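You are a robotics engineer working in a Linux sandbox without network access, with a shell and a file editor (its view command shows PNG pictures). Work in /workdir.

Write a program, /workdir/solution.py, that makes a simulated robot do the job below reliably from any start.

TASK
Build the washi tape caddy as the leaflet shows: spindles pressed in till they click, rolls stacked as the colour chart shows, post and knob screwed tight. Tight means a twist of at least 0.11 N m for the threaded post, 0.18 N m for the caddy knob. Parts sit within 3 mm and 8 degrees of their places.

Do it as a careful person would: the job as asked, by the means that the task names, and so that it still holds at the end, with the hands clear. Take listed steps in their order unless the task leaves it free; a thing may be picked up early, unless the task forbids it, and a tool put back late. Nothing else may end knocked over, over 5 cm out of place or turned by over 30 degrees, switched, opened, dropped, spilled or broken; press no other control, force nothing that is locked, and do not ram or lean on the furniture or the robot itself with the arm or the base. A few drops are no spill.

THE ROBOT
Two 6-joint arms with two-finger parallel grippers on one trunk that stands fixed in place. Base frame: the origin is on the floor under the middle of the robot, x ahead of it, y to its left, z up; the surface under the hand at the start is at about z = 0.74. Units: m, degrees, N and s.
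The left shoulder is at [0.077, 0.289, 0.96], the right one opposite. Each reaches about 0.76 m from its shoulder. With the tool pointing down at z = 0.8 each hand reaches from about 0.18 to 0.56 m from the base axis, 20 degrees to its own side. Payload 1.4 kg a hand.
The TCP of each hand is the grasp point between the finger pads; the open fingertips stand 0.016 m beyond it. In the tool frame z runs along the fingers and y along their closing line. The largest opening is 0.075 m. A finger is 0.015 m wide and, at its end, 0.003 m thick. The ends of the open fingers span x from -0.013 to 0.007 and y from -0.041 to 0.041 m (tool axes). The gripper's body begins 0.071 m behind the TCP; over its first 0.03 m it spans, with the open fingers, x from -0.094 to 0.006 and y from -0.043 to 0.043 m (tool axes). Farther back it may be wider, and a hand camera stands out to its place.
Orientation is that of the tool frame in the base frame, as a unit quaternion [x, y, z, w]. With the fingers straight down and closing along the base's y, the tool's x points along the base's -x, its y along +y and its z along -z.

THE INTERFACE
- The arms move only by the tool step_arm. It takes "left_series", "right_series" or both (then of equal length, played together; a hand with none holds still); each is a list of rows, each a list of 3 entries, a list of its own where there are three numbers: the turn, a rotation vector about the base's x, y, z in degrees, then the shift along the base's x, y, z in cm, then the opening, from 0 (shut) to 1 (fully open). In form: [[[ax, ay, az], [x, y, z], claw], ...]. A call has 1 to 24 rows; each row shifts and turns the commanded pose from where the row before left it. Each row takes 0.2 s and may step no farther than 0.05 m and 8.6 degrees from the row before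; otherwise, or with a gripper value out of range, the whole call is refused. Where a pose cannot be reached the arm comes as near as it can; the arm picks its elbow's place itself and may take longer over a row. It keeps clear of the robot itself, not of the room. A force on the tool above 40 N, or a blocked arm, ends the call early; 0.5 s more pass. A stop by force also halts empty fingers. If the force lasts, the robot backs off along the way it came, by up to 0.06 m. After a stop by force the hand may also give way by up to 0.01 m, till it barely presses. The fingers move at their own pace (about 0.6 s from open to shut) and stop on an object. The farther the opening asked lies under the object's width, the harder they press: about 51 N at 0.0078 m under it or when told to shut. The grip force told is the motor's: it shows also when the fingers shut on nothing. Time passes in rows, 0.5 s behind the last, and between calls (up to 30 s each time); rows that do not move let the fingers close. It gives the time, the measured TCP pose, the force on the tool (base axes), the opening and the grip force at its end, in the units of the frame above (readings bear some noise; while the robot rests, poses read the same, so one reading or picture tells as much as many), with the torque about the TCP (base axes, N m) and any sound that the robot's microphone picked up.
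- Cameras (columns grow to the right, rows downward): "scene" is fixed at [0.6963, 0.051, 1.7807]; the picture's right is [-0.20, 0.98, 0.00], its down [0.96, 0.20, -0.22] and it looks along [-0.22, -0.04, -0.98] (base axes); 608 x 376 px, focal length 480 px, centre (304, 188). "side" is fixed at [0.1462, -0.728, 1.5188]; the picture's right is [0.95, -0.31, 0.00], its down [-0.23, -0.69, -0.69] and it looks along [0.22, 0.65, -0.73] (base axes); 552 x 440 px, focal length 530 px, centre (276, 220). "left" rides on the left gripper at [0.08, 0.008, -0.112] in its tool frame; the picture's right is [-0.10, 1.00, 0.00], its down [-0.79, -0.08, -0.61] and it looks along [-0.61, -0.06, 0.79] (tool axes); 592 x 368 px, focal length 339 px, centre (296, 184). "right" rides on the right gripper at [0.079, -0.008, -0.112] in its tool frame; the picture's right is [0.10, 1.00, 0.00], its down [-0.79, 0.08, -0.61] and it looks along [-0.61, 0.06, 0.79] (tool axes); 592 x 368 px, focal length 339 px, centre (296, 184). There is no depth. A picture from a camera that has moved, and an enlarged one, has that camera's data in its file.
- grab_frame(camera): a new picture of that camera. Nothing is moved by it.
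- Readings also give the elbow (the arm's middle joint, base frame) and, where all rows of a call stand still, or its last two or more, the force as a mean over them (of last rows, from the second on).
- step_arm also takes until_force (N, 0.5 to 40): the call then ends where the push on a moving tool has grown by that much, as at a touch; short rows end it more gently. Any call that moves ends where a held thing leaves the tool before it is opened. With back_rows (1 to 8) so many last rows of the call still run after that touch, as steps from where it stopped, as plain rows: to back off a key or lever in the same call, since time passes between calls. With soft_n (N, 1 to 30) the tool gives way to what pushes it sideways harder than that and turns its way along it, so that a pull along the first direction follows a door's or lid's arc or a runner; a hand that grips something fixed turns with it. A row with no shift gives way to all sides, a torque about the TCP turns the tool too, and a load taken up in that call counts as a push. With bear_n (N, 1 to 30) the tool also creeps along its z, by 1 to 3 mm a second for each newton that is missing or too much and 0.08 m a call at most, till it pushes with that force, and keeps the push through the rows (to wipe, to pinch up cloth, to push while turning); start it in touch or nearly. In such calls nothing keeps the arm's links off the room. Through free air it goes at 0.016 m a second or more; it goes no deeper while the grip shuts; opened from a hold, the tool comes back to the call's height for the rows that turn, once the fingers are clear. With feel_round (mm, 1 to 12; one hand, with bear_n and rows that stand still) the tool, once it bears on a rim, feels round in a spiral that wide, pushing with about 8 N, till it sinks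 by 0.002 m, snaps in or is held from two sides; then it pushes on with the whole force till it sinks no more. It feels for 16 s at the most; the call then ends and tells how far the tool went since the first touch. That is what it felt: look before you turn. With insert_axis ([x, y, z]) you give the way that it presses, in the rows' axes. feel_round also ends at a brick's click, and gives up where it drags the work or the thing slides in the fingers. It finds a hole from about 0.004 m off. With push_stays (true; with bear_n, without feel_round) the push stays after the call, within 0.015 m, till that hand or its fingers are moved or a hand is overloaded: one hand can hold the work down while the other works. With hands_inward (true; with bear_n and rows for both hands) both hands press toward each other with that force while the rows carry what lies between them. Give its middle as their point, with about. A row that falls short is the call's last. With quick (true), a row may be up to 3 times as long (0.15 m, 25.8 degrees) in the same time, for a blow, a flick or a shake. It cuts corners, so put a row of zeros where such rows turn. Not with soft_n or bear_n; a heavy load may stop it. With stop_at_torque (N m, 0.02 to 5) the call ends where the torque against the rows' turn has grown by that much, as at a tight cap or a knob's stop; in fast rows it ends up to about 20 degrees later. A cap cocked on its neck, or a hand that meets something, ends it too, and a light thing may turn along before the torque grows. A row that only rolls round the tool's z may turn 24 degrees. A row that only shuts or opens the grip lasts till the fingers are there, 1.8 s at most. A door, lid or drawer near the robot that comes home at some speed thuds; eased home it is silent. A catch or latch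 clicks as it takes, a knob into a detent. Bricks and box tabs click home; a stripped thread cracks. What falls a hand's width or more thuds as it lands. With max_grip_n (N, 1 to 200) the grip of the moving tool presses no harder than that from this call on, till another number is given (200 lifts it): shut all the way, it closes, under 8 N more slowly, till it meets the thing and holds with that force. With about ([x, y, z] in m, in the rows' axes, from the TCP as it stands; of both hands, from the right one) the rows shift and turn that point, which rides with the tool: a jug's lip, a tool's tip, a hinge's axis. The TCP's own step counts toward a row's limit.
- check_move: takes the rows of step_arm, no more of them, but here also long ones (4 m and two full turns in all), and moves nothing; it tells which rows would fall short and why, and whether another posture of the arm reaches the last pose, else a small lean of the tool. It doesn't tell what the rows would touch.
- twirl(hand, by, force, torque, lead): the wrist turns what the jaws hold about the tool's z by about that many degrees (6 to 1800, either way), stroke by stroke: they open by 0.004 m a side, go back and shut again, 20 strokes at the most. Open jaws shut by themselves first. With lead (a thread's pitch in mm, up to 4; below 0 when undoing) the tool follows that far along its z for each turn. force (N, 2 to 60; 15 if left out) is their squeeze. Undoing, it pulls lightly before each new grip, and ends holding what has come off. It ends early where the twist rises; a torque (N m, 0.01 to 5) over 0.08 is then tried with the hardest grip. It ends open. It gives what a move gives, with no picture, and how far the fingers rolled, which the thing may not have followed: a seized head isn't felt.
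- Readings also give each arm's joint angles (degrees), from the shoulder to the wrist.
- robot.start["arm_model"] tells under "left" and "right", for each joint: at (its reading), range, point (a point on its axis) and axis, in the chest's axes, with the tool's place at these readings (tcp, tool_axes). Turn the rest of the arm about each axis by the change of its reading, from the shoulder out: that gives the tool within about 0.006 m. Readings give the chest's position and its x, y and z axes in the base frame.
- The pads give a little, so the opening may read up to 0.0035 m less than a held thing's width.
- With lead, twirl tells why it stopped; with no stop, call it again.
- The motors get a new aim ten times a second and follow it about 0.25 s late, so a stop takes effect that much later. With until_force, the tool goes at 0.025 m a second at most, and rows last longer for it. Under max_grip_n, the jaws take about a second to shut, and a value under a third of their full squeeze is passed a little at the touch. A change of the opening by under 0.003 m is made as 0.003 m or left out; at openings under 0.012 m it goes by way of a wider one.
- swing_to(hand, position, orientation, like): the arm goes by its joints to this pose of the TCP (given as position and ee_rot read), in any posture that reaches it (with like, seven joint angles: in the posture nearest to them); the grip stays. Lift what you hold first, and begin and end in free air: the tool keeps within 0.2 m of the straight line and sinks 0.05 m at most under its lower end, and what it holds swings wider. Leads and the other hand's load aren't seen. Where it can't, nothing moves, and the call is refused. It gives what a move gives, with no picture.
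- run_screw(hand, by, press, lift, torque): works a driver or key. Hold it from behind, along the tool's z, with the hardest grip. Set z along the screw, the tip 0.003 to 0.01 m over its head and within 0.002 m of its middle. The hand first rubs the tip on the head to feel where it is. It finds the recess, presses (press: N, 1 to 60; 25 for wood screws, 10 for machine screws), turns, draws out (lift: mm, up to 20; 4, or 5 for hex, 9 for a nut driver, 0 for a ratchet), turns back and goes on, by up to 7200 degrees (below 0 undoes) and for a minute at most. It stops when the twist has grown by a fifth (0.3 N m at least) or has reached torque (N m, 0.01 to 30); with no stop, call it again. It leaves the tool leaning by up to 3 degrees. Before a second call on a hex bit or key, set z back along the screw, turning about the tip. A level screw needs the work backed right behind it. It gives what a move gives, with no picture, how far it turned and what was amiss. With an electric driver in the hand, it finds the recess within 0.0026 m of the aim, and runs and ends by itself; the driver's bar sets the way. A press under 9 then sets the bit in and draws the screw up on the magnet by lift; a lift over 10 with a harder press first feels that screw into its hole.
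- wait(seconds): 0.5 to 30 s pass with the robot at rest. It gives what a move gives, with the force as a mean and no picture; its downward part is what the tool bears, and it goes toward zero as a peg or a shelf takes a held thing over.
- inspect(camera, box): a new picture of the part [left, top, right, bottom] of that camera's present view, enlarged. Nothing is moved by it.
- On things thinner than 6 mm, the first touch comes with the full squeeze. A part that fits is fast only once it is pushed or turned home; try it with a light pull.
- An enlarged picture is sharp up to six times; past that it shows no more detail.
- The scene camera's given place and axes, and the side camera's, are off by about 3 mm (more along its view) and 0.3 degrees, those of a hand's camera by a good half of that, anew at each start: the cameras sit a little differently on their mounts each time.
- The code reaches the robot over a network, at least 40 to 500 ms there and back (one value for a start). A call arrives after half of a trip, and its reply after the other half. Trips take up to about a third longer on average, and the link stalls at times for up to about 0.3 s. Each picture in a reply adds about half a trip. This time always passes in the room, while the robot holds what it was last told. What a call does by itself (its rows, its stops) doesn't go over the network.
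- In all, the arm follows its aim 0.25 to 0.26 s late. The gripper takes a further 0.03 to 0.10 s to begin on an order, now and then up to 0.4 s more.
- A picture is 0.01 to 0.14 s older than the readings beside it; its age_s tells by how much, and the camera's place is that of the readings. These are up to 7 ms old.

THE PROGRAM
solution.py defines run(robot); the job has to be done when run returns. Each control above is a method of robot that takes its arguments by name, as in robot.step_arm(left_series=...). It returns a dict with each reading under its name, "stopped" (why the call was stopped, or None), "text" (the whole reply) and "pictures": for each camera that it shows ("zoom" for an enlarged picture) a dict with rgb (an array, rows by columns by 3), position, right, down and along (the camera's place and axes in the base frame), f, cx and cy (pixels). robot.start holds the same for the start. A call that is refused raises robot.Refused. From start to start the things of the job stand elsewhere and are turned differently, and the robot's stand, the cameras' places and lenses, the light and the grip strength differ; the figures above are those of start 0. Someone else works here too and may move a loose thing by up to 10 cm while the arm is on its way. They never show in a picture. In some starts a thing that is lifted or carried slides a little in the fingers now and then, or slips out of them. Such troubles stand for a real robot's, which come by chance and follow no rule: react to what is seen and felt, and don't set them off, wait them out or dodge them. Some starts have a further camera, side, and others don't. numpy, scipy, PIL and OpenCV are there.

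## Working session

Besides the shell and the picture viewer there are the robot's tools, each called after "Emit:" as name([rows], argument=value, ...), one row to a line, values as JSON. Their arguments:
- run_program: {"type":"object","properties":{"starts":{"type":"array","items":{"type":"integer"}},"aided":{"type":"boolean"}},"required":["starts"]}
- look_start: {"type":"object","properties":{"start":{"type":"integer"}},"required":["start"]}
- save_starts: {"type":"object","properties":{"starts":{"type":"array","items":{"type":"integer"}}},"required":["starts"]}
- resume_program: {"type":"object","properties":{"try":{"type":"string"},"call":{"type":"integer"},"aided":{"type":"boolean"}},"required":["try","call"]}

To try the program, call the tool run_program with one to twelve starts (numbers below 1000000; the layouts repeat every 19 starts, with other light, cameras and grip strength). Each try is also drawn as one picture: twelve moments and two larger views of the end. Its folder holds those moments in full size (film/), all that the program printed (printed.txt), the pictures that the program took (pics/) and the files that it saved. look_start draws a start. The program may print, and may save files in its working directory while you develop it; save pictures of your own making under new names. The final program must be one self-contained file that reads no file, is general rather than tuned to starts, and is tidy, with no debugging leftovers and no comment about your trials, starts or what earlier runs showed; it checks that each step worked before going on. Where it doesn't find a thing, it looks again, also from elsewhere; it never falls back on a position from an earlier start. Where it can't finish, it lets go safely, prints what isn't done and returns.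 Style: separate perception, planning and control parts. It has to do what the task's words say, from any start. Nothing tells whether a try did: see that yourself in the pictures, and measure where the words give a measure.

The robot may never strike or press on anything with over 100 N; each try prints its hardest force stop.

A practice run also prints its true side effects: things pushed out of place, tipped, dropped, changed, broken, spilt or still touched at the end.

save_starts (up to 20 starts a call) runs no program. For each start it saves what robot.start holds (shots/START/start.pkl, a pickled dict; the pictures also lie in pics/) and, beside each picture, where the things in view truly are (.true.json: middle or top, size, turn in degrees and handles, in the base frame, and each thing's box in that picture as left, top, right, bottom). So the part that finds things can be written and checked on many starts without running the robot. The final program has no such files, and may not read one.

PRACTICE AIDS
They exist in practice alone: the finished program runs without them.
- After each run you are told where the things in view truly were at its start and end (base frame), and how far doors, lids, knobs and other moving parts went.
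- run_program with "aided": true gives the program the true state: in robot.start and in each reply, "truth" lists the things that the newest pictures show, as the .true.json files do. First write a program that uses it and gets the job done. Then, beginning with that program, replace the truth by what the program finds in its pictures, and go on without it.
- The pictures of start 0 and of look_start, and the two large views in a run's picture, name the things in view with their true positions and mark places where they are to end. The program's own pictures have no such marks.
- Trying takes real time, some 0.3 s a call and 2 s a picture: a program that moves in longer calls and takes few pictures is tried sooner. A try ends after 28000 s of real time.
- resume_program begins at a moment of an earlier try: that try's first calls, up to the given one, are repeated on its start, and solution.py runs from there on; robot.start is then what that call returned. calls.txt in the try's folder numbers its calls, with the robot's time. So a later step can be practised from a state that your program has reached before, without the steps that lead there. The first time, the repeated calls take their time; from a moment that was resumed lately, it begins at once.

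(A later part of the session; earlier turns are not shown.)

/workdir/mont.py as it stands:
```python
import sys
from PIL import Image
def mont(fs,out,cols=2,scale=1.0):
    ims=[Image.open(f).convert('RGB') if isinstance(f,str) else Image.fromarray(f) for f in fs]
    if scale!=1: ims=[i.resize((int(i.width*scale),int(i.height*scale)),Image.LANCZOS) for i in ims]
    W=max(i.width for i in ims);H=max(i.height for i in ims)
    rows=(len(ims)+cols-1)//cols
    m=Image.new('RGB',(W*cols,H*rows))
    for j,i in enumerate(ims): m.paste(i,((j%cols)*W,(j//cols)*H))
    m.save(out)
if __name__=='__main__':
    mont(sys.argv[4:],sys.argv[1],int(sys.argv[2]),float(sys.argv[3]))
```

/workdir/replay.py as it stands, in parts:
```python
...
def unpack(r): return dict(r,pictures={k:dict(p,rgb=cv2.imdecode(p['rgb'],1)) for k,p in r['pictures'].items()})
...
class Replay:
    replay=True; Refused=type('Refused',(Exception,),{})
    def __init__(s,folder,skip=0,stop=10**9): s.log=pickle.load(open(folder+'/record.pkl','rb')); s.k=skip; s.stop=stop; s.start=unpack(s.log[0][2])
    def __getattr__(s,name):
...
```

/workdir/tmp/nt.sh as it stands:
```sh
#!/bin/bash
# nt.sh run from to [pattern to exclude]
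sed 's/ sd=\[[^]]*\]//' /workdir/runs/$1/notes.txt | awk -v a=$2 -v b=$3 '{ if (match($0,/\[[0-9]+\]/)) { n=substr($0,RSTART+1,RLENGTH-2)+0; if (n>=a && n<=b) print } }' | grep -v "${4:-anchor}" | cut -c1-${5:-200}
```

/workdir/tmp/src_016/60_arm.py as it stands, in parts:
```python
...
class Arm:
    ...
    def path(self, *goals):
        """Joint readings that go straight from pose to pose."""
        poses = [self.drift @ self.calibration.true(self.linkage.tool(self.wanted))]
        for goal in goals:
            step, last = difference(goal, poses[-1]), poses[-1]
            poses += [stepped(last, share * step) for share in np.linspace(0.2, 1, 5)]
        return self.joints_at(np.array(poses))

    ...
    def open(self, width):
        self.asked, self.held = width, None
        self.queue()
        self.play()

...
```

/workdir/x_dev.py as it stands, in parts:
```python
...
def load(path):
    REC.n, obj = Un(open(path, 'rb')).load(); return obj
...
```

View /workdir/runs/016_start22/film.png

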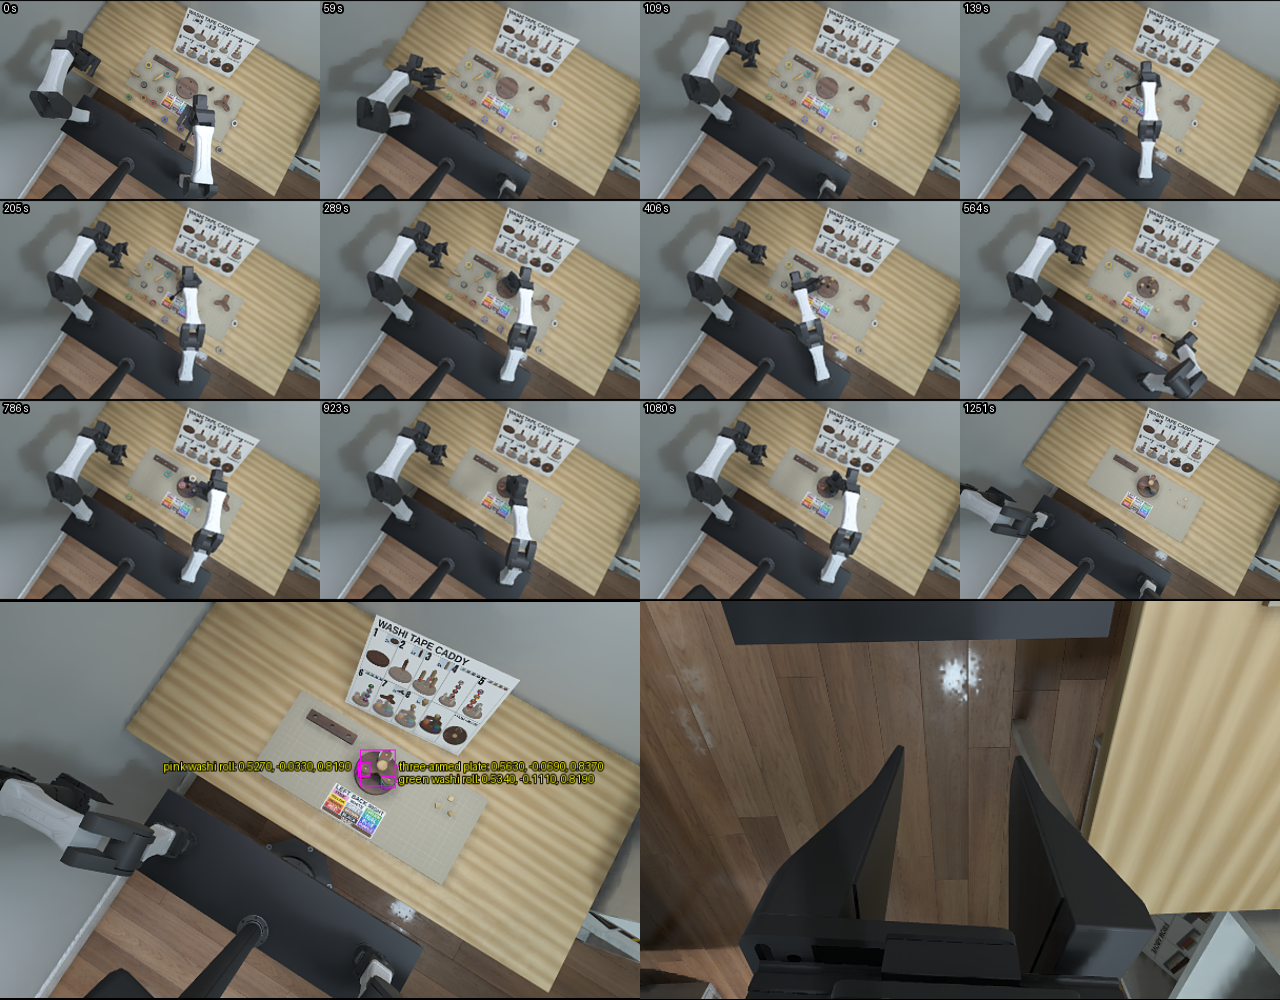

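```bash
cd /workdir; grep -n "MISHAP" runs/016_start37/notes.txt | cut -c1-100; tmp/nt.sh 016_start37 640 720 "anchor\|follow" 175
```

```text
127:[200] MISHAP the left spindle is not seen to be home
147:[228] MISHAP the left spindle is not seen to be home
167:[258] MISHAP the left spindle is not seen to be home
329:[427] MISHAP the red roll does not go on
528:[644] MISHAP the plate does not go on
588:[716] MISHAP the plate does not go on
648:[788] MISHAP the plate does not go on
705:[858] MISHAP the plate does not go on
707:[859] MISHAP the plate can't be laid down
709:[860] MISHAP the plate can't be laid down
711:[861] MISHAP the plate can't be laid down
[641]   held sup=0.67/412 d=[ 0.25  2.49  1.29 -0.25 -0.05 -0.24] near 10.57 6.291 5.769
[641] peck 8 before [ 0.13 -5.32 -0.   -0.03 -0.55  3.39] after [-0.04  1.32 -1.45  0.86  0.54  1.47] aside [1.69 0.49] [-10.8, -5.9, 14.7]
[644]   held sup=0.67/388 d=[ 0.6   2.32  0.77 -0.74  0.05 -0.53] near 10.19 3.146 11.43
[644] peck 9 before [ 0.04 -1.32  1.45 -0.86 -0.54  2.03] after [ 0.85  0.96 -2.01  1.25  0.11  1.02] aside [-0.  0.] [-11.9, -3.4, 17.1]
[644] MISHAP the plate does not go on
[644] STEP plate 1076
[645] set down plate [0.35 0.05 0.75] 34.76 20 0
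[668] pick plate right 1.013 sup=0.81/142 d=[-0.08 -0.04 -0.09  4.77  3.27 -8.78]
[670] pick plate right 7.419 sup=0.83/141 d=[ 0.28  0.16 -0.02 -2.87 -1.14 -0.14]
[675] shut 0.0314 30.6 [-0.12  0.36  0.01 -0.61 -1.3   1.74]
[677] place 1.351 lean 7.002e-15
[680]   held sup=0.79/344 d=[ 0.09 -0.2  -0.71  0.76 -1.62 -0.19] wide 11.91 11.94 0.1133
[680] align [ -0.78  -0.32   1.7    1.69   1.1  -16.31]
[683]   held sup=0.76/345 d=[-0.11 -0.16 -0.12 -0.16  0.37 -0.77] wide 11.17 11.26 0.05967
[686]   held sup=0.73/346 d=[-0.01  0.14  0.02  0.03 -0.01  0.01] wide 10.82 10.84 0.0444
[686] peck 0 before [ 0.15 -0.2  -0.19  0.05  2.46  0.81] after [ 0.1  -0.02 -0.03  0.12 -0.09 -6.04] aside [0. 0.] [-7.1, -5.7, -2.5]
[689]   held sup=0.72/347 d=[ 0.19  0.18  0.04 -0.09  0.15 -0.37] wide 10.66 10.69 0.04463
[689] peck 0 before [-0.1   0.02  0.03 -0.12  0.09  1.54] after [ 0.2  -0.53  0.03  0.34 -0.1   1.87] aside [0. 0.] [3.9, 3.1, 10.8]
[692]   held sup=0.74/341 d=[ 1.26  0.88  0.08  0.11 -0.2   0.24] near 10.91 10.88 0.02428
[692] peck 1 before [-0.2   0.53 -0.03 -0.34  0.1   1.63] after [ 0.83  0.25  0.16  0.66 -0.05  1.06] aside [-0.  0.] [-0.5, 0.3, 10.6]
[695]   held sup=0.74/336 d=[ 1.61  1.17  0.05  0.23 -0.09  0.17] near 10.78 10.75 0.1278
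[695] peck 2 before [-0.83 -0.25 -0.16 -0.66  0.05  2.44] after [ 1.29  0.3   0.7   1.16 -0.67  0.77] aside [ 0. -0.] [-6.9, -3.7, 8.4]
[698]   held sup=0.68/333 d=[ 0.62  0.54  0.03  0.07  0.11 -0.2 ] wide 9.71 9.755 0.07141
[698] peck 3 before [-1.29 -0.3  -0.7  -1.16  0.67  2.73] after [ 0.3  -0.44  0.73  0.52 -0.01  1.82] aside [0. 0.] [2.6, 3.2, 10.2]
[701]   held sup=0.72/330 d=[ 0.28  0.29  0.05  0.07 -0.25  0.49] near 10.45 10.38 0.02355
[701] peck 4 before [-0.3   0.44 -0.73 -0.52  0.01  1.68] after [-0.37 -0.39 -0.3  -0.92 -0.05  2.32] aside [-1.74 -0.24] [1.8, 2.8, 9.9]
[704]   held sup=0.67/331 d=[ 2.44  1.91  0.14 -0.11  0.34 -0.87] wide 7.448 9.425 0.7869
[704] peck 5 before [0.37 0.39 0.3  0.92 0.05 1.18] after [ 2.12  0.46  1.5   0.46 -0.26  0.08] aside [ 1.44 -1.01] [3.0, 5.2, 12.1]
[707]   held sup=0.59/334 d=[ 0.9   1.27  0.22 -0.15  0.13 -0.53] near 8.089 8.077 0.2516
[707] peck 6 before [-2.12 -0.46 -1.5  -0.46  0.26  3.42] after [ 0.59 -0.2   1.13 -0.5  -0.68  1.15] aside [-0.  0.] [2.8, 4.9, 11.1]
[710]   held sup=0.56/347 d=[ 0.39  0.41  0.03 -0.18  0.25 -0.67] wide 7.634 7.66 0.3799
[710] peck 7 before [-0.59  0.2  -1.13  0.5   0.68  2.35] after [ 0.2  -1.04  0.58 -0.92 -1.38  1.38] aside [-0.91 -1.51] [1.3, 3.5, 10.5]
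[713]   held sup=0.60/333 d=[ 0.85  0.68  0.03  0.27 -0.35  0.92] wide 7.934 8.131 0.3168
[713] peck 8 before [-0.2   1.04 -0.58  0.92  1.38  2.12] after [-0.34  0.43  0.03 -0.47 -0.75  1.8 ] aside [1.69 0.49] [3.4, 4.7, 9.7]
[716]   held sup=0.56/344 d=[ 0.38  0.48 -0.    0.01  0.11 -0.43] near 7.694 7.577 0.2923
[716] peck 9 before [ 0.34 -0.43 -0.03  0.47  0.75  1.7 ] after [-0.22 -0.72  0.44 -0.86 -1.06  1.87] aside [-0.  0.] [2.4, 3.7, 10.7]
[716] MISHAP the plate does not go on
[716] STEP plate 1185
[717] set down plate [0.39 0.08 0.75] 2.215 0 0
```

```bash
cd /workdir; tmp/nt.sh 016_start37 172 275 "anchor\|follow" 150; echo; grep -n "MISHAP" runs/016_start33/notes.txt | cut -c1-70 | head -3
```

```text
[173] pick spindle right 1.529 sup=0.79/163 d=[ 0.46 -0.03  0.13 11.7   3.84 -0.85]
[175] pick spindle right 1.961 sup=0.81/161 d=[-0.07  0.01 -0.26  1.39 -1.27  0.52]
[177] shut 0.0217 41.1 [ 0.06  0.2   0.09 -0.56 -0.47  0.14]
[179] place 1.037 lean 45
[182]   held sup=0.66/201 d=[ 0.95 -0.54 -0.65  0.78 -0.2   0.18] near 7.213 5.888 23.21
[182] align [ -1.5    0.23   0.47   2.13  -0.43 -17.78]
[185]   held sup=0.69/197 d=[ 0.    0.11 -0.74 -0.01  0.04  0.3 ] near 7.623 3.318 18.66
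[188]   held sup=0.68/181 d=[-0.01 -0.05 -1.06  0.11  0.01 -0.03] near 7.071 6.469 23.38
[188] peck 0 before [-0.12 -0.23  0.61  0.32 -1.29 -0.33] after [-0.09 -0.36 -1.14 -0.37 -1.57 -4.79] aside [0. 0.] [-0.6, -0.3, 1.2]
[189] press 10 [ 0.05  0.09  0.23 -1.08 -0.63 -0.05] [0.1, 3.4, 13.0] [0.14, 0.17, -0.07]
[190] press 15 [-0.03  0.35  0.02 -1.96 -0.65 -1.51] [1.1, 1.7, 18.3] [0.17, 0.1, -0.03]
[191] press 20 [ 0.07  0.63  0.07 -2.5  -1.33 -3.14] [-0.1, 0.7, 22.6] [0.06, -0.01, -0.03]
[192] press 25 [-0.02  1.16  0.06 -3.63 -2.41 -4.8 ] [0.5, 0.6, 27.3] [0.0, -0.13, 0.04]
[193] press 30 [-0.16  1.71 -0.08 -4.83 -3.11 -9.01] [-0.5, 1.3, 30.1] [-0.27, -0.46, -0.01]
[194] eased [-0.66 -1.3   0.4  -0.12 -0.73  3.4 ] [2.2, 3.8, 1.2]
[196]   held sup=0.66/178 d=[ 0.07  0.33 -0.04 -0.11  0.08  0.56] near 6.847 6.377 23.01
[200]   seated sup=0.38/245 d=[-0.11  0.1  -0.   -0.42 -0.13 -3.19] [-0.48 -0.18  1.81]
[200] MISHAP the left spindle is not seen to be home
[200] STEP left spindle 392.5
[212]   seated sup=0.64/308 d=[-0.04  0.07 -0.   -0.43  0.14 -2.65] [-0.47  0.12  2.35]
[214] pick spindle right 0.0894 sup=0.75/159 d=[ 0.64  0.44 -0.    0.59 -1.9   2.73]
[216] shut 0.0217 40.9 [ 0.02 -0.29 -0.2   1.03  0.73 -1.31]
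[217] press 10 [-0.21  0.62  0.15 -1.35 -0.33 -0.37] [-3.6, -1.7, 15.0] [0.09, -0.14, 0.01]
[218] press 15 [-0.11  0.56  0.15 -1.9  -1.02 -1.15] [1.8, 2.8, 20.8] [-0.07, 0.05, -0.02]
[219] press 20 [-0.31  0.92  0.15 -2.77 -1.64 -2.72] [-1.5, 1.3, 24.0] [0.04, -0.15, 0.06]
[220] press 25 [-0.47  1.13  0.4  -3.8  -1.85 -5.98] [-0.2, 0.5, 26.9] [0.0, -0.14, 0.02]
[221] press 30 [-0.41  1.74  0.25 -4.14 -1.63 -9.29] [-2.3, -1.1, 26.6] [0.08, -0.29, 0.07]
[222] eased [-0.06  0.41  0.26  0.02 -0.56 -2.72] [2.8, 3.2, 0.6]
[224]   held sup=0.56/162 d=[-0.65 -0.86 -0.7   0.63 -0.51  3.1 ] near 5.181 5.201 3.252
[228]   seated sup=0.41/314 d=[ 0.04  0.04 -0.01  0.27 -0.13 -1.44] [ 0.25 -0.11  3.56]
[228] MISHAP the left spindle is not seen to be home
[228] STEP left spindle 444.1
[240]   seated sup=0.65/308 d=[-0.02  0.04 -0.    0.14  0.09 -2.7 ] [0.12 0.08 2.3 ]
[242] pick spindle left 0.2142 sup=0.73/155 d=[-0.28 -0.13  0.    0.52 -2.5   3.03]
[246] shut 0.0219 40.9 [ 0.09  0.32 -0.23 -0.23  0.1  -1.15]
[247] press 10 [ 0.41  0.03  0.03 -0.3   1.35 -0.37] [-3.1, 2.4, 11.0] [-0.06, -0.09, 0.03]
[248] press 15 [ 0.38  0.2   0.06 -0.59  2.06 -1.57] [-3.9, 3.1, 16.1] [0.01, -0.18, 0.05]
[249] press 20 [ 0.46  0.15  0.17 -0.89  3.18 -2.64] [0.5, -1.9, 20.9] [0.15, -0.02, 0.04]
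[250] press 25 [ 1.06  0.48  0.13 -2.78  4.52 -4.72] [-0.4, 0.1, 23.4] [-0.08, -0.18, 0.0]
[251] press 30 [ 1.25  0.63  0.22 -4.07  5.86 -6.9 ] [0.6, -1.7, 26.4] [0.06, -0.07, -0.03]
[252] eased [-0.07 -0.09  0.11  0.5   0.41  1.81] [-5.6, 3.8, 0.3]
[254]   held sup=0.67/172 d=[-0.33 -0.1  -0.11  0.37 -0.46 -0.97] near 6.819 6.364 5.567
[258]   seated sup=0.61/297 d=[-0.07  0.03  0.   -0.27 -0.58 -2.59] [-0.29 -0.62  2.41]
[258] MISHAP the left spindle is not seen to be home
[258] STEP left spindle 496.8
[270]   seated sup=0.65/308 d=[-0.03  0.01  0.    0.3  -0.05 -1.41] [ 0.29 -0.06  3.59]
[272] pick spindle right 0.676 sup=0.65/159 d=[-0.11  0.16 -0.    0.63 -0.39  0.59]
[274] shut 0.0217 41.3 [-0.07  0.01 -0.15  1.82  0.3  -1.18]
[275] press 10 [-0.32 -0.01  0.16 -0.95 -0.16  1.26] [-2.8, -1.1, 15.6] [0.12, -0.14, 0.02]

158:[244] MISHAP the right spindle is not seen to be home
167:[257] MISHAP the black roll is not where it was
370:[484] MISHAP the blue roll does not go on
```

```bash
cd /workdir; tmp/nt.sh 016_start37 275 290 "anchor\|follow" 150; tmp/nt.sh 016_start33 215 257 "anchor\|follow" 150;  grep -n "^SPINDLE" -A3 src/20_geometry.py; grep -n "SPINDLE" src/40_survey.py src/35_spot.py; python tmp/pics.py runs/016_start37 172 173 181 182 211 212
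```

```text
[275] press 10 [-0.32 -0.01  0.16 -0.95 -0.16  1.26] [-2.8, -1.1, 15.6] [0.12, -0.14, 0.02]
[276] press 15 [-0.32 -0.15 -0.02 -1.01 -1.16  0.58] [0.4, -0.8, 19.8] [0.01, 0.0, 0.05]
[277] press 20 [-0.4  -0.07 -0.01 -1.28 -1.95 -0.64] [0.7, 0.3, 23.9] [-0.02, 0.01, -0.03]
[278] press 25 [-0.8   0.33  0.12 -2.75 -2.74 -2.83] [-0.2, -0.8, 27.2] [0.06, -0.05, 0.03]
[279] press 30 [-1.12  0.69  0.   -3.59 -3.54 -6.62] [-2.6, -1.0, 27.3] [0.19, -0.24, 0.02]
[280] eased [ 0.   -0.33  0.03 -0.16  0.13  3.03] [-4.1, -1.8, 2.2]
[282]   held sup=0.56/185 d=[ 1.28  0.63  1.    0.68  0.03 -0.71] near 5.605 5.195 20.37
[286]   seated sup=0.46/310 d=[-0.01 -0.05  0.03  0.48  0.05 -4.63] [0.51 0.04 0.37]
[286] CKPT 3 cpu 67.94
[286] STEP right spindle 544.7
[289] pick spindle left 2.028 sup=0.89/161 d=[ 0.02 -0.13 -0.09  3.55 -9.12 -0.04]
[217] pick spindle right 1.246 sup=0.76/162 d=[ 0.46 -0.27 -0.44  2.12 -0.22  1.23]
[220] shut 0.0217 40.1 [ 0.14  0.12 -0.16  0.05  0.07 -0.35]
[222] place 0.1044 lean 45
[226]   held sup=0.60/247 d=[ 0.51  0.24  0.14  0.06 -0.26  0.92] near 7.147 6.287 10.13
[226] align [ -0.42   0.79  -0.56  -2.47   2.56 -13.9 ]
[229]   held sup=0.55/260 d=[ 0.02 -0.06 -0.7   0.08  0.06 -0.34] near 6.528 6.887 20.78
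[232]   held sup=0.55/246 d=[ 0.07  0.06 -0.52 -0.06  0.04 -0.38] near 6.299 7.106 10.61
[232] peck 0 before [-0.38  0.43  0.87 -0.46  1.89 -0.19] after [-0.09  0.39 -0.88 -0.59  0.67 -4.93] aside [0. 0.] [-0.5, -0.2, 1.4]
[233] press 10 [-0.87  0.02  0.23 -0.96 -1.33 -1.18] [-1.2, -1.0, 13.5] [-0.05, -0.08, 0.03]
[234] press 15 [-0.8   0.16  0.11 -1.23 -2.2  -3.06] [-3.9, 2.5, 15.8] [-0.03, 0.06, 0.11]
[235] press 20 [-1.5   0.17  0.41 -1.7  -2.75 -4.72] [0.6, 1.2, 20.9] [-0.07, 0.03, 0.08]
[236] press 25 [-2.4   0.55  0.62 -3.39 -3.32 -8.05] [0.8, 0.3, 27.8] [0.18, -0.11, 0.02]
[237] press 30 [ -3.95   0.09   0.6   -3.09  -5.28 -13.81] [4.0, 0.3, 29.8] [0.3, -0.01, -0.04]
[238] eased [-0.82  0.07 -0.11 -0.23  0.45 -2.38] [8.7, -1.4, -2.6]
[240]   held sup=0.58/197 d=[ 2.35  0.55 -2.4  -0.03  0.71  2.55] near 6.094 6.432 9.711
[244]   seated sup=0.57/294 d=[ 0.09 -0.02  0.02 -0.67  0.87  2.38] [-0.66  0.92  7.38]
[244] MISHAP the right spindle is not seen to be home
[244] STEP right spindle 445.4
[255]   seated sup=0.45/277 d=[ 0.04 -0.12 -0.07 -0.16  0.2  -4.4 ] [-0.1   0.22  0.6 ]
[255] CKPT 4 cpu 64.88
[255] STEP black roll 473.2
[257] pick black roll right 2.686 sup=0.09/128 d=[  0.17  -0.18   0.    -1.29 -24.34   2.48]
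[257] MISHAP the black roll is not where it was
[257] STEP black roll 479.9
313:SPINDLE = Turned("spindle", [(0, -10, 0), (4.9, -10, "smooth"), (5.9, -9, "smooth"), (5.9, 0, "hollow"),
314-                             (11.5, 0, 0), (11.5, 63, "smooth"), (9.5, 66, "smooth"), (4, 66, "hollow"),
315-                             (4, 72, "smooth"), (2.8, 74, "smooth"), (0, 74, 0)], 1.5)
316-ROLL = Turned("roll", [(0, 0, 0), (20, 0, 0), (20, 15, 0), (13.25, 15, 1), (0, 15, 0)], 2)
src/40_survey.py:59:    if part.shape is SPINDLE and part.axis[2] > 0.9:
src/40_survey.py:162:             (SPINDLE, 3, 0.42, [(90, 45, 360, 0, 0.25), (0, 1, 360, 2 * MM, 0.05)]),
src/40_survey.py:235:        likeness = top.paleness(self.scene.the(MAT)) if shape in (SPINDLE, KNOB) else None
src/40_survey.py:238:            if len(tried) == 3 + lacking + 2 * (shape is SPINDLE) * lacking:Traceback (most recent call last):
  File "/workdir/tmp/pics.py", line 5, in <module>
    r=unpack(log[k][2]); im=list(r['pictures'].values())[0]['rgb'].copy(); cv2.putText(im,f'{k} {log[k][1]["camera"]}',(4,18),0,.6,(255,0,0),2); ims.append(cv2.resize(im,(592,368)))
                            ~~~~~~~~~~~~~~~~~~~~~~~~~~~~^^^
IndexError: list index out of range
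```

View /workdir/tmp/o.png

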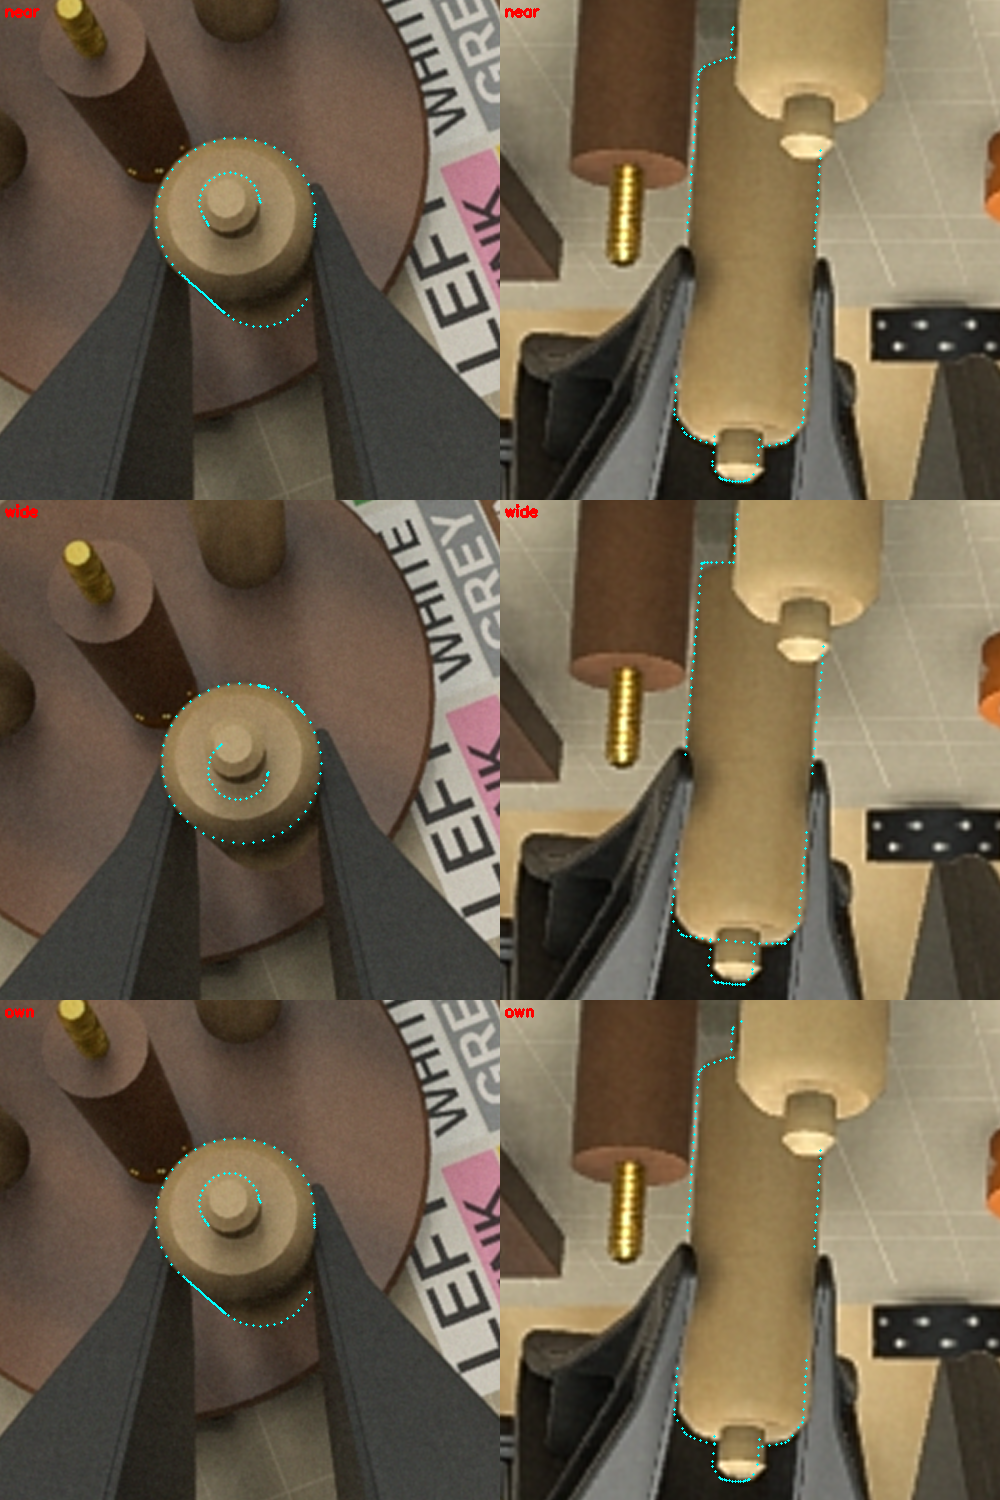

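```bash
cd /workdir; cat > tmp/pics.py <<'E'
import sys,os; sys.path.insert(0,'/workdir')
from replay import *
ims=[]; cols=2
if os.path.exists('/workdir/tmp/o.png'): os.remove('/workdir/tmp/o.png')
for a in sys.argv[1:]:
    if not a.isdigit(): log=pickle.load(open('/workdir/runs/'+a.split('/')[-1]+'/record.pkl','rb')); tag=a.split('start')[-1]; continue
    k=int(a)
    while not log[k][2]['pictures']: k-=1
    r=unpack(log[k][2]); im=list(r['pictures'].values())[0]['rgb'].copy(); cv2.putText(im,f'{tag}: {k} {log[k][1]["camera"]}',(4,18),0,.6,(255,0,0),2); ims.append(cv2.resize(im,(592,368)))
while len(ims)%2: ims.append(ims[0]*0)
cv2.imwrite('/workdir/tmp/o.png',np.vstack([np.hstack(ims[k:k+2]) for k in range(0,len(ims),2)])[...,::-1])
E
python tmp/pics.py 016_start37 175 181 016_start33 217 225 254 255
```

```text
(no output)
```

View /workdir/tmp/o.png

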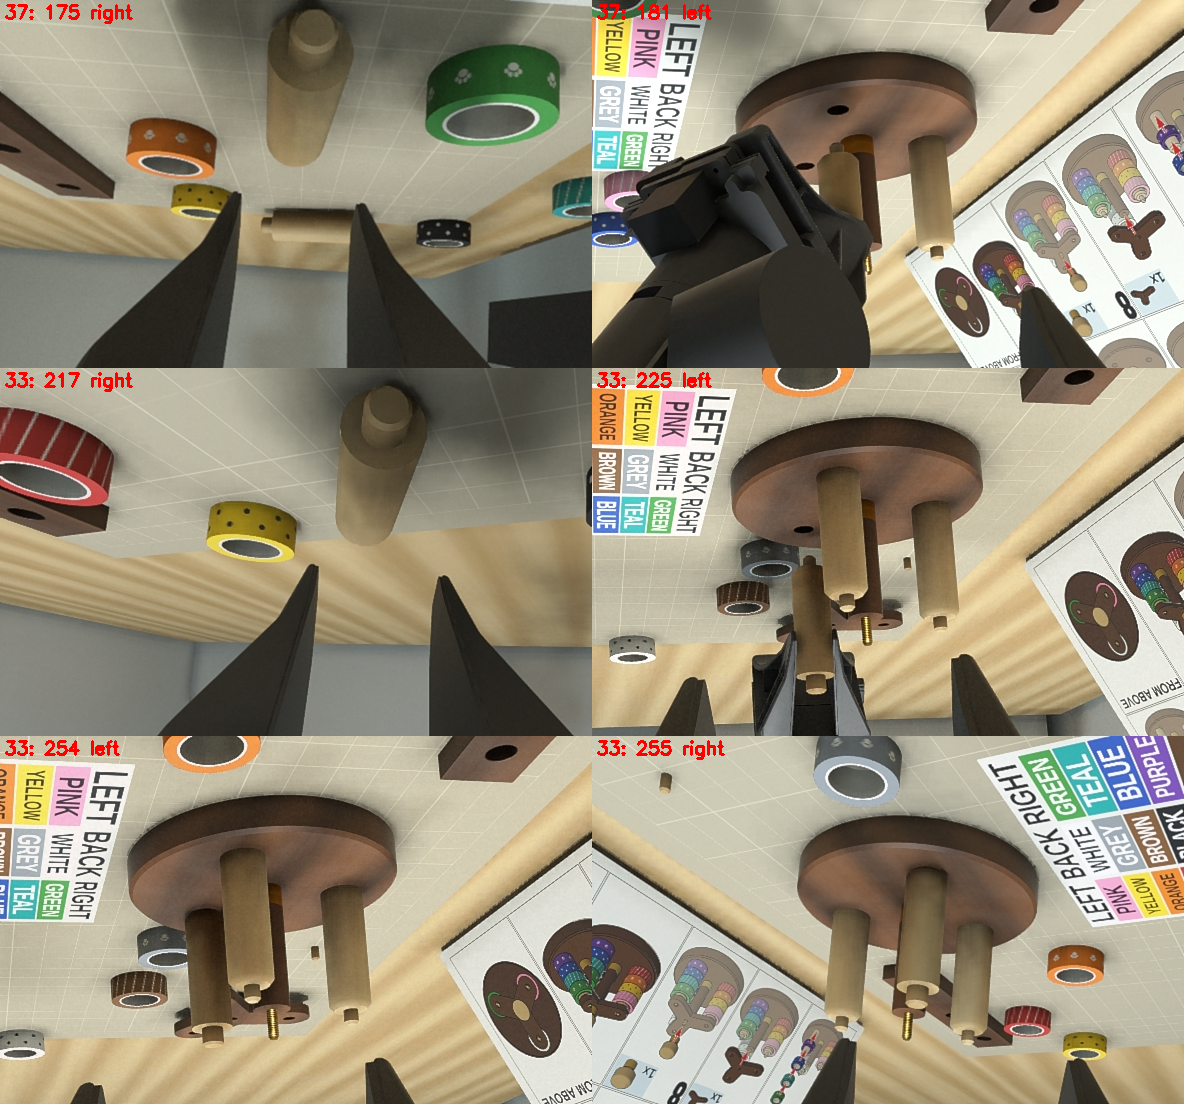

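```bash
cd /workdir; cat src/40_survey.py; sed -n '/^class Turned/,/^class Prism/p' src/20_geometry.py | head -110
```

```text
class Scene:
    """What is known to stand on the table."""

    def __init__(self):
        self.parts = []

    def all(self, shape):
        return [part for part in self.parts if part.shape is shape]

    def the(self, shape):
        return self.all(shape)[0]

    def near(self, place, radius, but=()):
        return [part for part in self.parts
                if part not in but and length(part.middle - place) < radius + part.shape.extent]

    def floors(self):
        return [part for part in self.parts if part.shape in (MAT, RACK, BASE)]

    def ground(self, points):
        """The height of the surface that a thing would rest on at these points."""
        flat = np.array(points, float).reshape(-1, 3)
        heights = np.full(len(flat), TABLE_HEIGHT)
        for floor in self.floors():
            flat[:, 2] = floor.pose[2, 3] - 2.5 * MM
            heights = np.where(floor.gap(flat) < 0, np.maximum(heights, floor.pose[2, 3]), heights)
        return heights.reshape(np.shape(points)[:-1])

    def settled(self, part):
        """The part as it comes to rest at its place: flat, or tipped over the mat's edge."""
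        skin = apply(part.pose, part.shape.skin(3 * MM)) - part.middle

        def height(rotation):
            points = skin @ rotation.T
            return float((self.ground(points + part.middle) - points[:, 2]).max())

        best, lowest = np.eye(3), height(np.eye(3))
        under = self.ground(skin[skin[:, 2] < skin[:, 2].min() + 4 * MM] + part.middle)
        if np.ptp(under) > 0 and self.all(MAT):
            for axis in np.r_[self.the(MAT).pose[:3, :2].T, -self.the(MAT).pose[:3, :2].T]:
                for tilt in np.arange(2, 29, 2) * DEG:
                    level = height(turn(axis * tilt))
                    if level < lowest - 0.2 * MM:
                        best, lowest = turn(axis * tilt), level
        centre = np.r_[part.middle[:2], lowest]
        return part.at(frame(centre, best) @ frame(-part.middle) @ part.pose)

    def crowded(self, part):
        """Whether the part would be inside a known one."""
        skin = apply(part.pose, part.shape.skin(6 * MM) * 0.75 + part.shape.middle * 0.25)
        return any(other.gap(skin).min() < -1.5 * MM for other in self.near(part.middle, part.shape.extent)
                   if other.shape not in (MAT, CHART, RACK))


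def rest_guesses(scene, part, eye):
    """Where along its line of sight a spotted part may rest, and how it would lie there."""
    if isinstance(part.shape, Slab) or part.shape is BASE:
        return [part]
    if part.shape is SPINDLE and part.axis[2] > 0.9:
        holes = [apply(rack.pose, hole) for rack in scene.all(RACK) for hole in RACK_HOLES]
        return [part.at(frame(hole)) for hole in holes if length(hole - part.pose[:3, 3]) < 8 * MM]
    if part.shape is PLATE:
        return [part]
    guesses = []
    for level in sorted({TABLE_HEIGHT, *(floor.pose[2, 3] for floor in scene.floors())}):
        sight = (part.middle - eye) / (part.middle[2] - eye[2])
        moved = part.at(shifted(part.pose, sight * (level - TopView.LEVEL)))
        for nudge in np.array([(0, 0, 0), (3, 3, 0), (-3, -3, 0), (3, -3, 0), (-3, 3, 0)]) * MM:
            if abs(scene.ground(moved.middle + nudge) - level) < MM:
                rested = scene.settled(moved.at(shifted(moved.pose, nudge)))
                back = part.middle + sight * (rested.middle[2] - part.middle[2]) - rested.middle
                guess = rested.at(shifted(rested.pose, back))
                if all(angle_between(guess.axis, other.axis) > 5 * DEG
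                       or abs(guess.middle[2] - other.middle[2]) > 2.5 * MM for other in guesses):
                    guesses.append(guess)
    return guesses


def rest_doubt(part, shift):
    """How far off a resting part may be, if its place is known to within shift (MM)."""
    slope = angle_between(part.axis, Z)
    tipped = min(slope, abs(slope - np.pi / 2), np.pi - slope) > 1.5 * DEG
    tilt, rise = (5, 2) if tipped else (0.3, 0.3)
    spin = 0.3 if isinstance(part.shape, Turned) and not part.shape.holes and abs(part.axis[2]) > 0.7 else 5
    return spread([tilt, tilt, spin], [shift, shift, rise])


def refit(scene, part, views, doubt, reach, blockers=()):
    """The part moved onto its edges in the views, and the fit that did it."""
    others = [other for other in scene.near(part.middle, 0.12, [part]) if other.shape not in (MAT, CHART)]
    fit = fit_edges([part], views, part.middle, doubt, reach, [*others, *blockers])
    return part.at(fit.motion @ part.pose), fit


def tint(scene, part, points, views, blockers=()):
    """The colour at some points of a part, in logarithms, against the mat's in the same light."""
    ring = part.middle + np.concatenate([(part.shape.extent * share + 12 * MM) * around(np.arange(36) * 10 * DEG)
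                                         for share in (1.0, 1.25, 1.5)])
    ring[:, 2] = scene.ground(ring)
    ring = ring[(ring[:, 2] < TopView.LEVEL + MM) & (scene.the(CHART).gap(ring) > 2 * MM)]
    for blocker in (*scene.near(part.middle, 0.2, [part, scene.the(MAT)]), *blockers):
        points, ring = (spots[~blocker.hides(spots, views[0].eye)] for spots in (points, ring))
    tints = []
    for view in views:
        own, ground = points[view.shows(points)], ring[view.shows(ring)]
        if len(own) > 2 and len(ground) > 5:
            light = np.log(view.colours(ground) + 20) - (ground[:, 2:] < TABLE_HEIGHT + MM) * TABLE_TINT
            tints.extend(np.log(view.colours(own) + 20) - np.median(light, axis=0))
    return np.median(tints, axis=0) if tints else None


TABLE_TINT = np.array([0.02, -0.06, -0.18])
TINTS = {"black": (-0.92, -0.87, -0.78), "brown": (-0.21, -0.44, -0.65), "grey": (-0.11, -0.05, 0.0),
         "white": (0.26, 0.28, 0.30), "red": (0.09, -0.68, -0.66), "orange": (0.22, -0.20, -0.77),
         "yellow": (0.24, 0.18, -0.69), "pink": (0.23, -0.05, 0.12), "purple": (-0.24, -0.52, 0.12),
         "blue": (-0.74, -0.41, 0.12), "teal": (-0.84, 0.03, 0.08), "green": (-0.58, -0.01, -0.49)}


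def name_colours(tints, names):
    """Gives each tint a different one of the names; None where none is near enough."""
    misses = np.linalg.norm(np.array(tints)[:, None] - np.array([TINTS[name] for name in names]), axis=2)
    named = [None] * len(tints)
    for row, column in zip(*linear_sum_assignment(np.minimum(misses, 0.8) ** 2)):
        if misses[row, column] < 0.55:
            named[row] = names[column]
    return named


def read_chart(scene, views, blockers=()):
    """The colours of each stack from the bottom up, or None if the chart can't be read."""
    chart = scene.the(CHART)
    ends = np.array([(x, y, 0) for x in (-4, -2, 0, 2, 4) for y in (-27.2, -26.2, 26.2, 27.2)]) * MM
    cells = [X * x + Y * y for y in CHART_COLUMNS.values() for x in CHART_ROWS]
    for pose in (chart.pose, chart.pose @ frame(rotation=turn(Z * np.pi))):
        tints = [tint(scene, chart, apply(pose, centre + ends), views, blockers) for centre in cells]
        if all(cell is not None for cell in tints):
            names = name_colours(tints, list(TINTS))
            if None not in names:
                return {stack: names[4 * k:4 * k + 4] for k, stack in enumerate(CHART_COLUMNS)}
    return None


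def leaflet_behind(mat):
    """The leaflet leans back from a line just behind the mat."""
    back = mat.pose[:3, 0] * np.sign(mat.pose[0, 0])
    rotation = turn(Z * bearing(back)) @ turn(Y * -61 * DEG)
    foot = np.r_[(mat.pose[:3, 3] + back * (MAT.size[0] / 2 + 0.03))[:2], TABLE_HEIGHT]
    return Part(LEAFLET, frame(foot + rotation[:, 0] * LEAFLET.size[0] / 2, rotation))


class Search:
    """Looks through views from one eye for the parts that the scene still lacks."""

    WORKSPACE = ((0.15, -0.58), (0.82, 0.58))
    # Shape, how many there are, the least merit, and the ways that it lies: (tilt, turns, sweep, rise, patch).
    USUAL = [(MAT, 1, 0.45, [(0, 120, 180, -MAT_HEIGHT, 1.2)]),
             (CHART, 1, 0.55, [(0, 120, 360, 0, 1.2)]),
             (BASE, 1, 0.5, [(0, 12, 120, 0, 0.3)]),
             (RACK, 1, 0.58, [(0, 45, 180, 0, 1.2)]),
             (PLATE, 1, 0.5, [(0, 20, 120, 8 * MM, 0.3)]),
             (ROLL, 12, 0.55, [(0, 1, 360, 0, 0.2)]),
             (SPINDLE, 3, 0.42, [(90, 45, 360, 0, 0.25), (0, 1, 360, 2 * MM, 0.05)]),
             (POST, 1, 0.58, [(0, 1, 360, 0, 0.05)]),
             (KNOB, 1, 0.4, [(0, 1, 360, 0, 0.2)])]
    FALLEN = [(PLATE, 1, 0.5, [(0, 20, 120, 0, 0.3), (0, 20, 120, -MAT_HEIGHT, 0.3)]),
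              (ROLL, 12, 0.5, [(90, 18, 180, 0, 0.2)]),
              (POST, 1, 0.5, [(90, 45, 360, 0, 0.25)]),
              (KNOB, 1, 0.42, [(90, 24, 360, 0, 0.2), (180, 1, 360, 0, 0.2)])]

    def __init__(self, scene, views, blockers=(), region=WORKSPACE, phantoms=()):
        """phantoms are parts that once seemed to be there, and weren't at a closer look."""
        self.scene, self.views, self.region, self.phantoms = scene, views, region, phantoms
        self.blockers = [ROBOT_BENCH, *blockers]
        self.nearness = float(np.clip(views[0].eye[2] - TABLE_HEIGHT, 0.45, 1.0))
        self.tops = {}

    @classmethod
    def within_sight(cls, scene, view, gripper):
        """A search of as much of the table as a hand's camera shows well."""
        grid = np.array([(x, y, TopView.LEVEL) for x, y in itertools.product(
            *(np.arange(low, high, 0.02) for low, high in zip(*cls.WORKSPACE)))])
        shown = grid[view.shows(grid) & (np.linalg.norm(grid - view.eye, axis=1) < 0.52), :2]
        return cls(scene, [view], [gripper], (shown.min(0), shown.max(0) + 0.02) if len(shown) else cls.WORKSPACE)

    @staticmethod
    def lacks(scene, wanted):
        return any(len(scene.all(shape)) < count for shape, count, *_ in wanted)

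    @classmethod
    def restore(cls, scene, parts):
        """Takes back known parts that a search has neither found nor ruled out: they may be hidden."""
        for part in parts:
            most = 1 if part.colour else next(count for shape, count, *_ in cls.USUAL if shape is part.shape)
            if sum(other.name == part.name for other in scene.parts) < most and not scene.crowded(part):
                scene.parts.append(part)

    def top(self, shape):
        coarse = isinstance(shape, Slab)
        if coarse not in self.tops:
            self.tops[coarse] = TopView(self.views, self.region, *((3 * MM, 0.42) if coarse else (1.5 * MM, 0.11)))
            self.tops[coarse].erase([part for part in self.scene.parts if not (coarse and part.shape is MAT)])
        self.tops[coarse].blank(self.blockers + [leaflet_behind(mat) for mat in self.scene.all(MAT)])
        return self.tops[coarse]

    def run(self, wanted):
        for shape, count, least, ways in wanted:
            lacking = count - len(self.scene.all(shape))
            if lacking > 0 and (shape is MAT or self.scene.all(MAT)):
                found = [pair for way in ways for pair in self.spot(shape, way, lacking)]
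                self.take(shape, [part for merit, part in sorted(found, key=lambda pair: -pair[0]) if merit > least], lacking)

    def take(self, shape, candidates, lacking):
        taken = []
        for part in candidates:
            ruled_out = any(other.shape is shape and length(other.middle - part.middle) < 10 * MM for other in self.phantoms)
            if len(taken) < lacking and not ruled_out and not self.scene.crowded(part):
                taken.append(part)
                self.scene.parts.append(part)
        if shape is ROLL and taken:
            self.name_rolls(taken)
        for top in self.tops.values():
            top.erase([part for part in taken if part.shape is not MAT])

    def name_rolls(self, rolls):
        tints = {roll: tint(self.scene, roll, roll.face, self.views, self.blockers) for roll in rolls}
        tints = {roll: value for roll, value in tints.items() if value is not None}
        free = [name for name in TINTS if all(roll.colour != name for roll in self.scene.all(ROLL))]
        for roll, name in zip(tints, name_colours(list(tints.values()), free) if tints else ()):
            roll.colour = name
        self.scene.parts = [part for part in self.scene.parts if part.shape is not ROLL or part.colour]

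    def spot(self, shape, way, lacking):
        """The places where a shape is seen to lie in one way, as (merit, part)."""
        top, tried, found = self.top(shape), [], []
        likeness = top.paleness(self.scene.the(MAT)) if shape in (SPINDLE, KNOB) else None
        parts = [Part(shape, pose) for pose in resting_poses(shape, *way[:4])]
        for score, part in top.matches(parts, way[4] * self.nearness, likeness):
            if len(tried) == 3 + lacking + 2 * (shape is SPINDLE) * lacking:
                break
            if all(length(part.middle - other.middle) > 15 * MM or part.axis @ other.axis < 0.7 for other in tried):
                guesses = [guess for guess in rest_guesses(self.scene, part, top.eye) if not self.scene.crowded(guess)]
                fits = [refit(self.scene, guess, self.views, rest_doubt(guess, 3), 2 * top.cell, self.blockers)
                        for guess in guesses]
                if fits:
                    tried.append(part)
                    part, fit = max(fits, key=lambda pair: pair[1].support)
                    found.append(((fit.support + score) / 2, part))
        return found


class Turned(Shape):
    """A part that is round about its z.

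    The profile lists (radius, height, mark) in MM, from the bottom outwards and upwards.
    A corner marked "smooth" or "hollow" shows only against the background or not at all;
    a number marks a sharp one, and tells which side is brighter (0: either).
    """

    def __init__(self, name, profile, spacing, holes=()):
        self.name, self.spacing = name, spacing * MM
        self.corners = np.array([corner[:2] for corner in profile]) * MM
        self.marks = [corner[2] for corner in profile]
        slope = unit(np.diff(self.corners, axis=0))
        self.normals = np.c_[slope[:, 1], -slope[:, 0]]
        self.holes = [circle_rows(centre, radius, 1.2 * MM, 1) for centre, radius in holes]
        self.rings = [circle_rows(Z * height, radius, self.spacing * min(1, radius / (8 * MM)))
                      if radius > 0 else None for radius, height in self.corners]
        cylinders = []
        for (r0, z0), (r1, z1) in zip(self.corners, self.corners[1:]):
            if z1 > z0:
                cuts = np.linspace(0, 1, 2 + int(abs(r1 - r0) / (2.5 * MM)))
                radii, heights = r0 + cuts * (r1 - r0), z0 + cuts * (z1 - z0)
                for radius, low, high in zip(np.minimum(radii[1:], radii[:-1]), heights, heights[1:]):
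                    if cylinders and cylinders[-1][2] == radius:
                        cylinders[-1][4] = high
                    else:
                        cylinders.append([0, 0, radius, low, high])
        self.cylinders = np.array(cylinders)

    def edges(self, eye):
        rows = list(self.holes) if self.holes and eye[2] > 0 else []
        for k, (ring, mark) in enumerate(zip(self.rings, self.marks)):
            if ring is None or mark == "hollow":
                continue
            ring, sight = ring.copy(), eye - ring[:, :3]
            sides = [ring[:, 6:9] * normal[0] + Z * normal[1] for normal in self.normals[k - 1:k + 1]]
            below, above = ((side * sight).sum(1) > 0 for side in sides)
            if mark in (0, "smooth"):
                ring[:, 6:9] = sides[0] + sides[1]
            else:
                ring[:, 9] = mark
            rows.append(ring[below != above if mark == "smooth" else below | above])
        distance, towards = np.hypot(eye[0], eye[1]), bearing(eye)
        for (r0, z0), (r1, z1) in zip(self.corners, self.corners[1:]):
            if z1 - z0 > 1.4 * MM:
                cosine = (r0 + (r1 - r0) / (z1 - z0) * (eye[2] - z0)) / max(distance, 1e-9)
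                if abs(cosine) < 1:
                    for side in (-1, 1):
                        radial = heading(towards + side * np.arccos(cosine))
                        rows.append(line_rows(radial * r0 + Z * z0, radial * r1 + Z * z1, radial,
                                              min(self.spacing, 1.5 * MM)))
        return np.concatenate(rows)


class Star(Shape):
    """The three-armed plate; its origin is the middle of its lower face."""

    name, spacing = "plate", 2.5 * MM
    half_width, thickness = 16 * MM, 8 * MM

    def __init__(self):
        rim, self.holes, cylinders = [], [circle_rows(np.zeros(3), 3.85 * MM, 1.0 * MM, 1)], []
        for k in range(3):
            along, across = heading(k * 120 * DEG), heading((k * 120 + 90) * DEG)
            tip = along * SOCKET_RADIUS
            rim.append(circle_rows(tip, self.half_width, 2.5 * MM, 0, (k * 120 - 90) * DEG, np.pi))
            for side in (across, -across):
                offset = side * self.half_width
                rim.append(line_rows(along * 11 * MM + offset, tip + offset, side, 2.5 * MM))
            self.holes.append(circle_rows(tip, 4.75 * MM, 1.2 * MM, 1))
            cylinders += [[*(tip * share)[:2], self.half_width, 0, self.thickness]
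                          for share in (0.2, 0.46, 0.73, 1)]
        self.rim, self.holes = np.concatenate(rim), np.concatenate(self.holes)
        self.cylinders = np.array(cylinders)

    def edges(self, eye):
        near, far = (self.thickness, 0.0) if eye[2] > self.thickness / 2 else (0.0, self.thickness)
        face = np.concatenate([self.rim, self.holes])
        foot = self.rim[((eye - self.rim[:, :3]) * self.rim[:, 6:9]).sum(1) > 0]
        face[:, 2], foot[:, 2] = near, far
        return np.concatenate([face, foot])


class Slab(Shape):
    """A flat box, its size in MM; its origin is the middle of its upper face."""

    def __init__(self, name, size, spacing, marks=()):
        self.name, self.size, self.spacing, self.marks = name, np.array(size) * MM, spacing * MM, list(marks)
        half = self.size * [0.5, 0.5, 0]
        self.rim = np.concatenate([line_rows(half * (out - along), half * (out + along), out, spacing * MM)
                                   for out, along in ((X, Y), (-X, Y), (Y, X), (-Y, X))])

    @property
    def middle(self):
        return -Z * self.size[2] / 2

    @property
    def extent(self):
        return length(self.size) / 2

    def skin(self, spacing):
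        return np.concatenate([self.rim[:, :3], self.rim[:, :3] - Z * self.size[2]])

    def edges(self, eye):
        near = ((eye - self.rim[:, :3]) * self.rim[:, 6:9]).sum(1) > 0
        foot = self.rim[near & (self.size[2] > 0)]
        foot[:, 2] = -self.size[2]
        return np.concatenate([self.rim, foot, *self.marks])

    def hides(self, points, eye):
```

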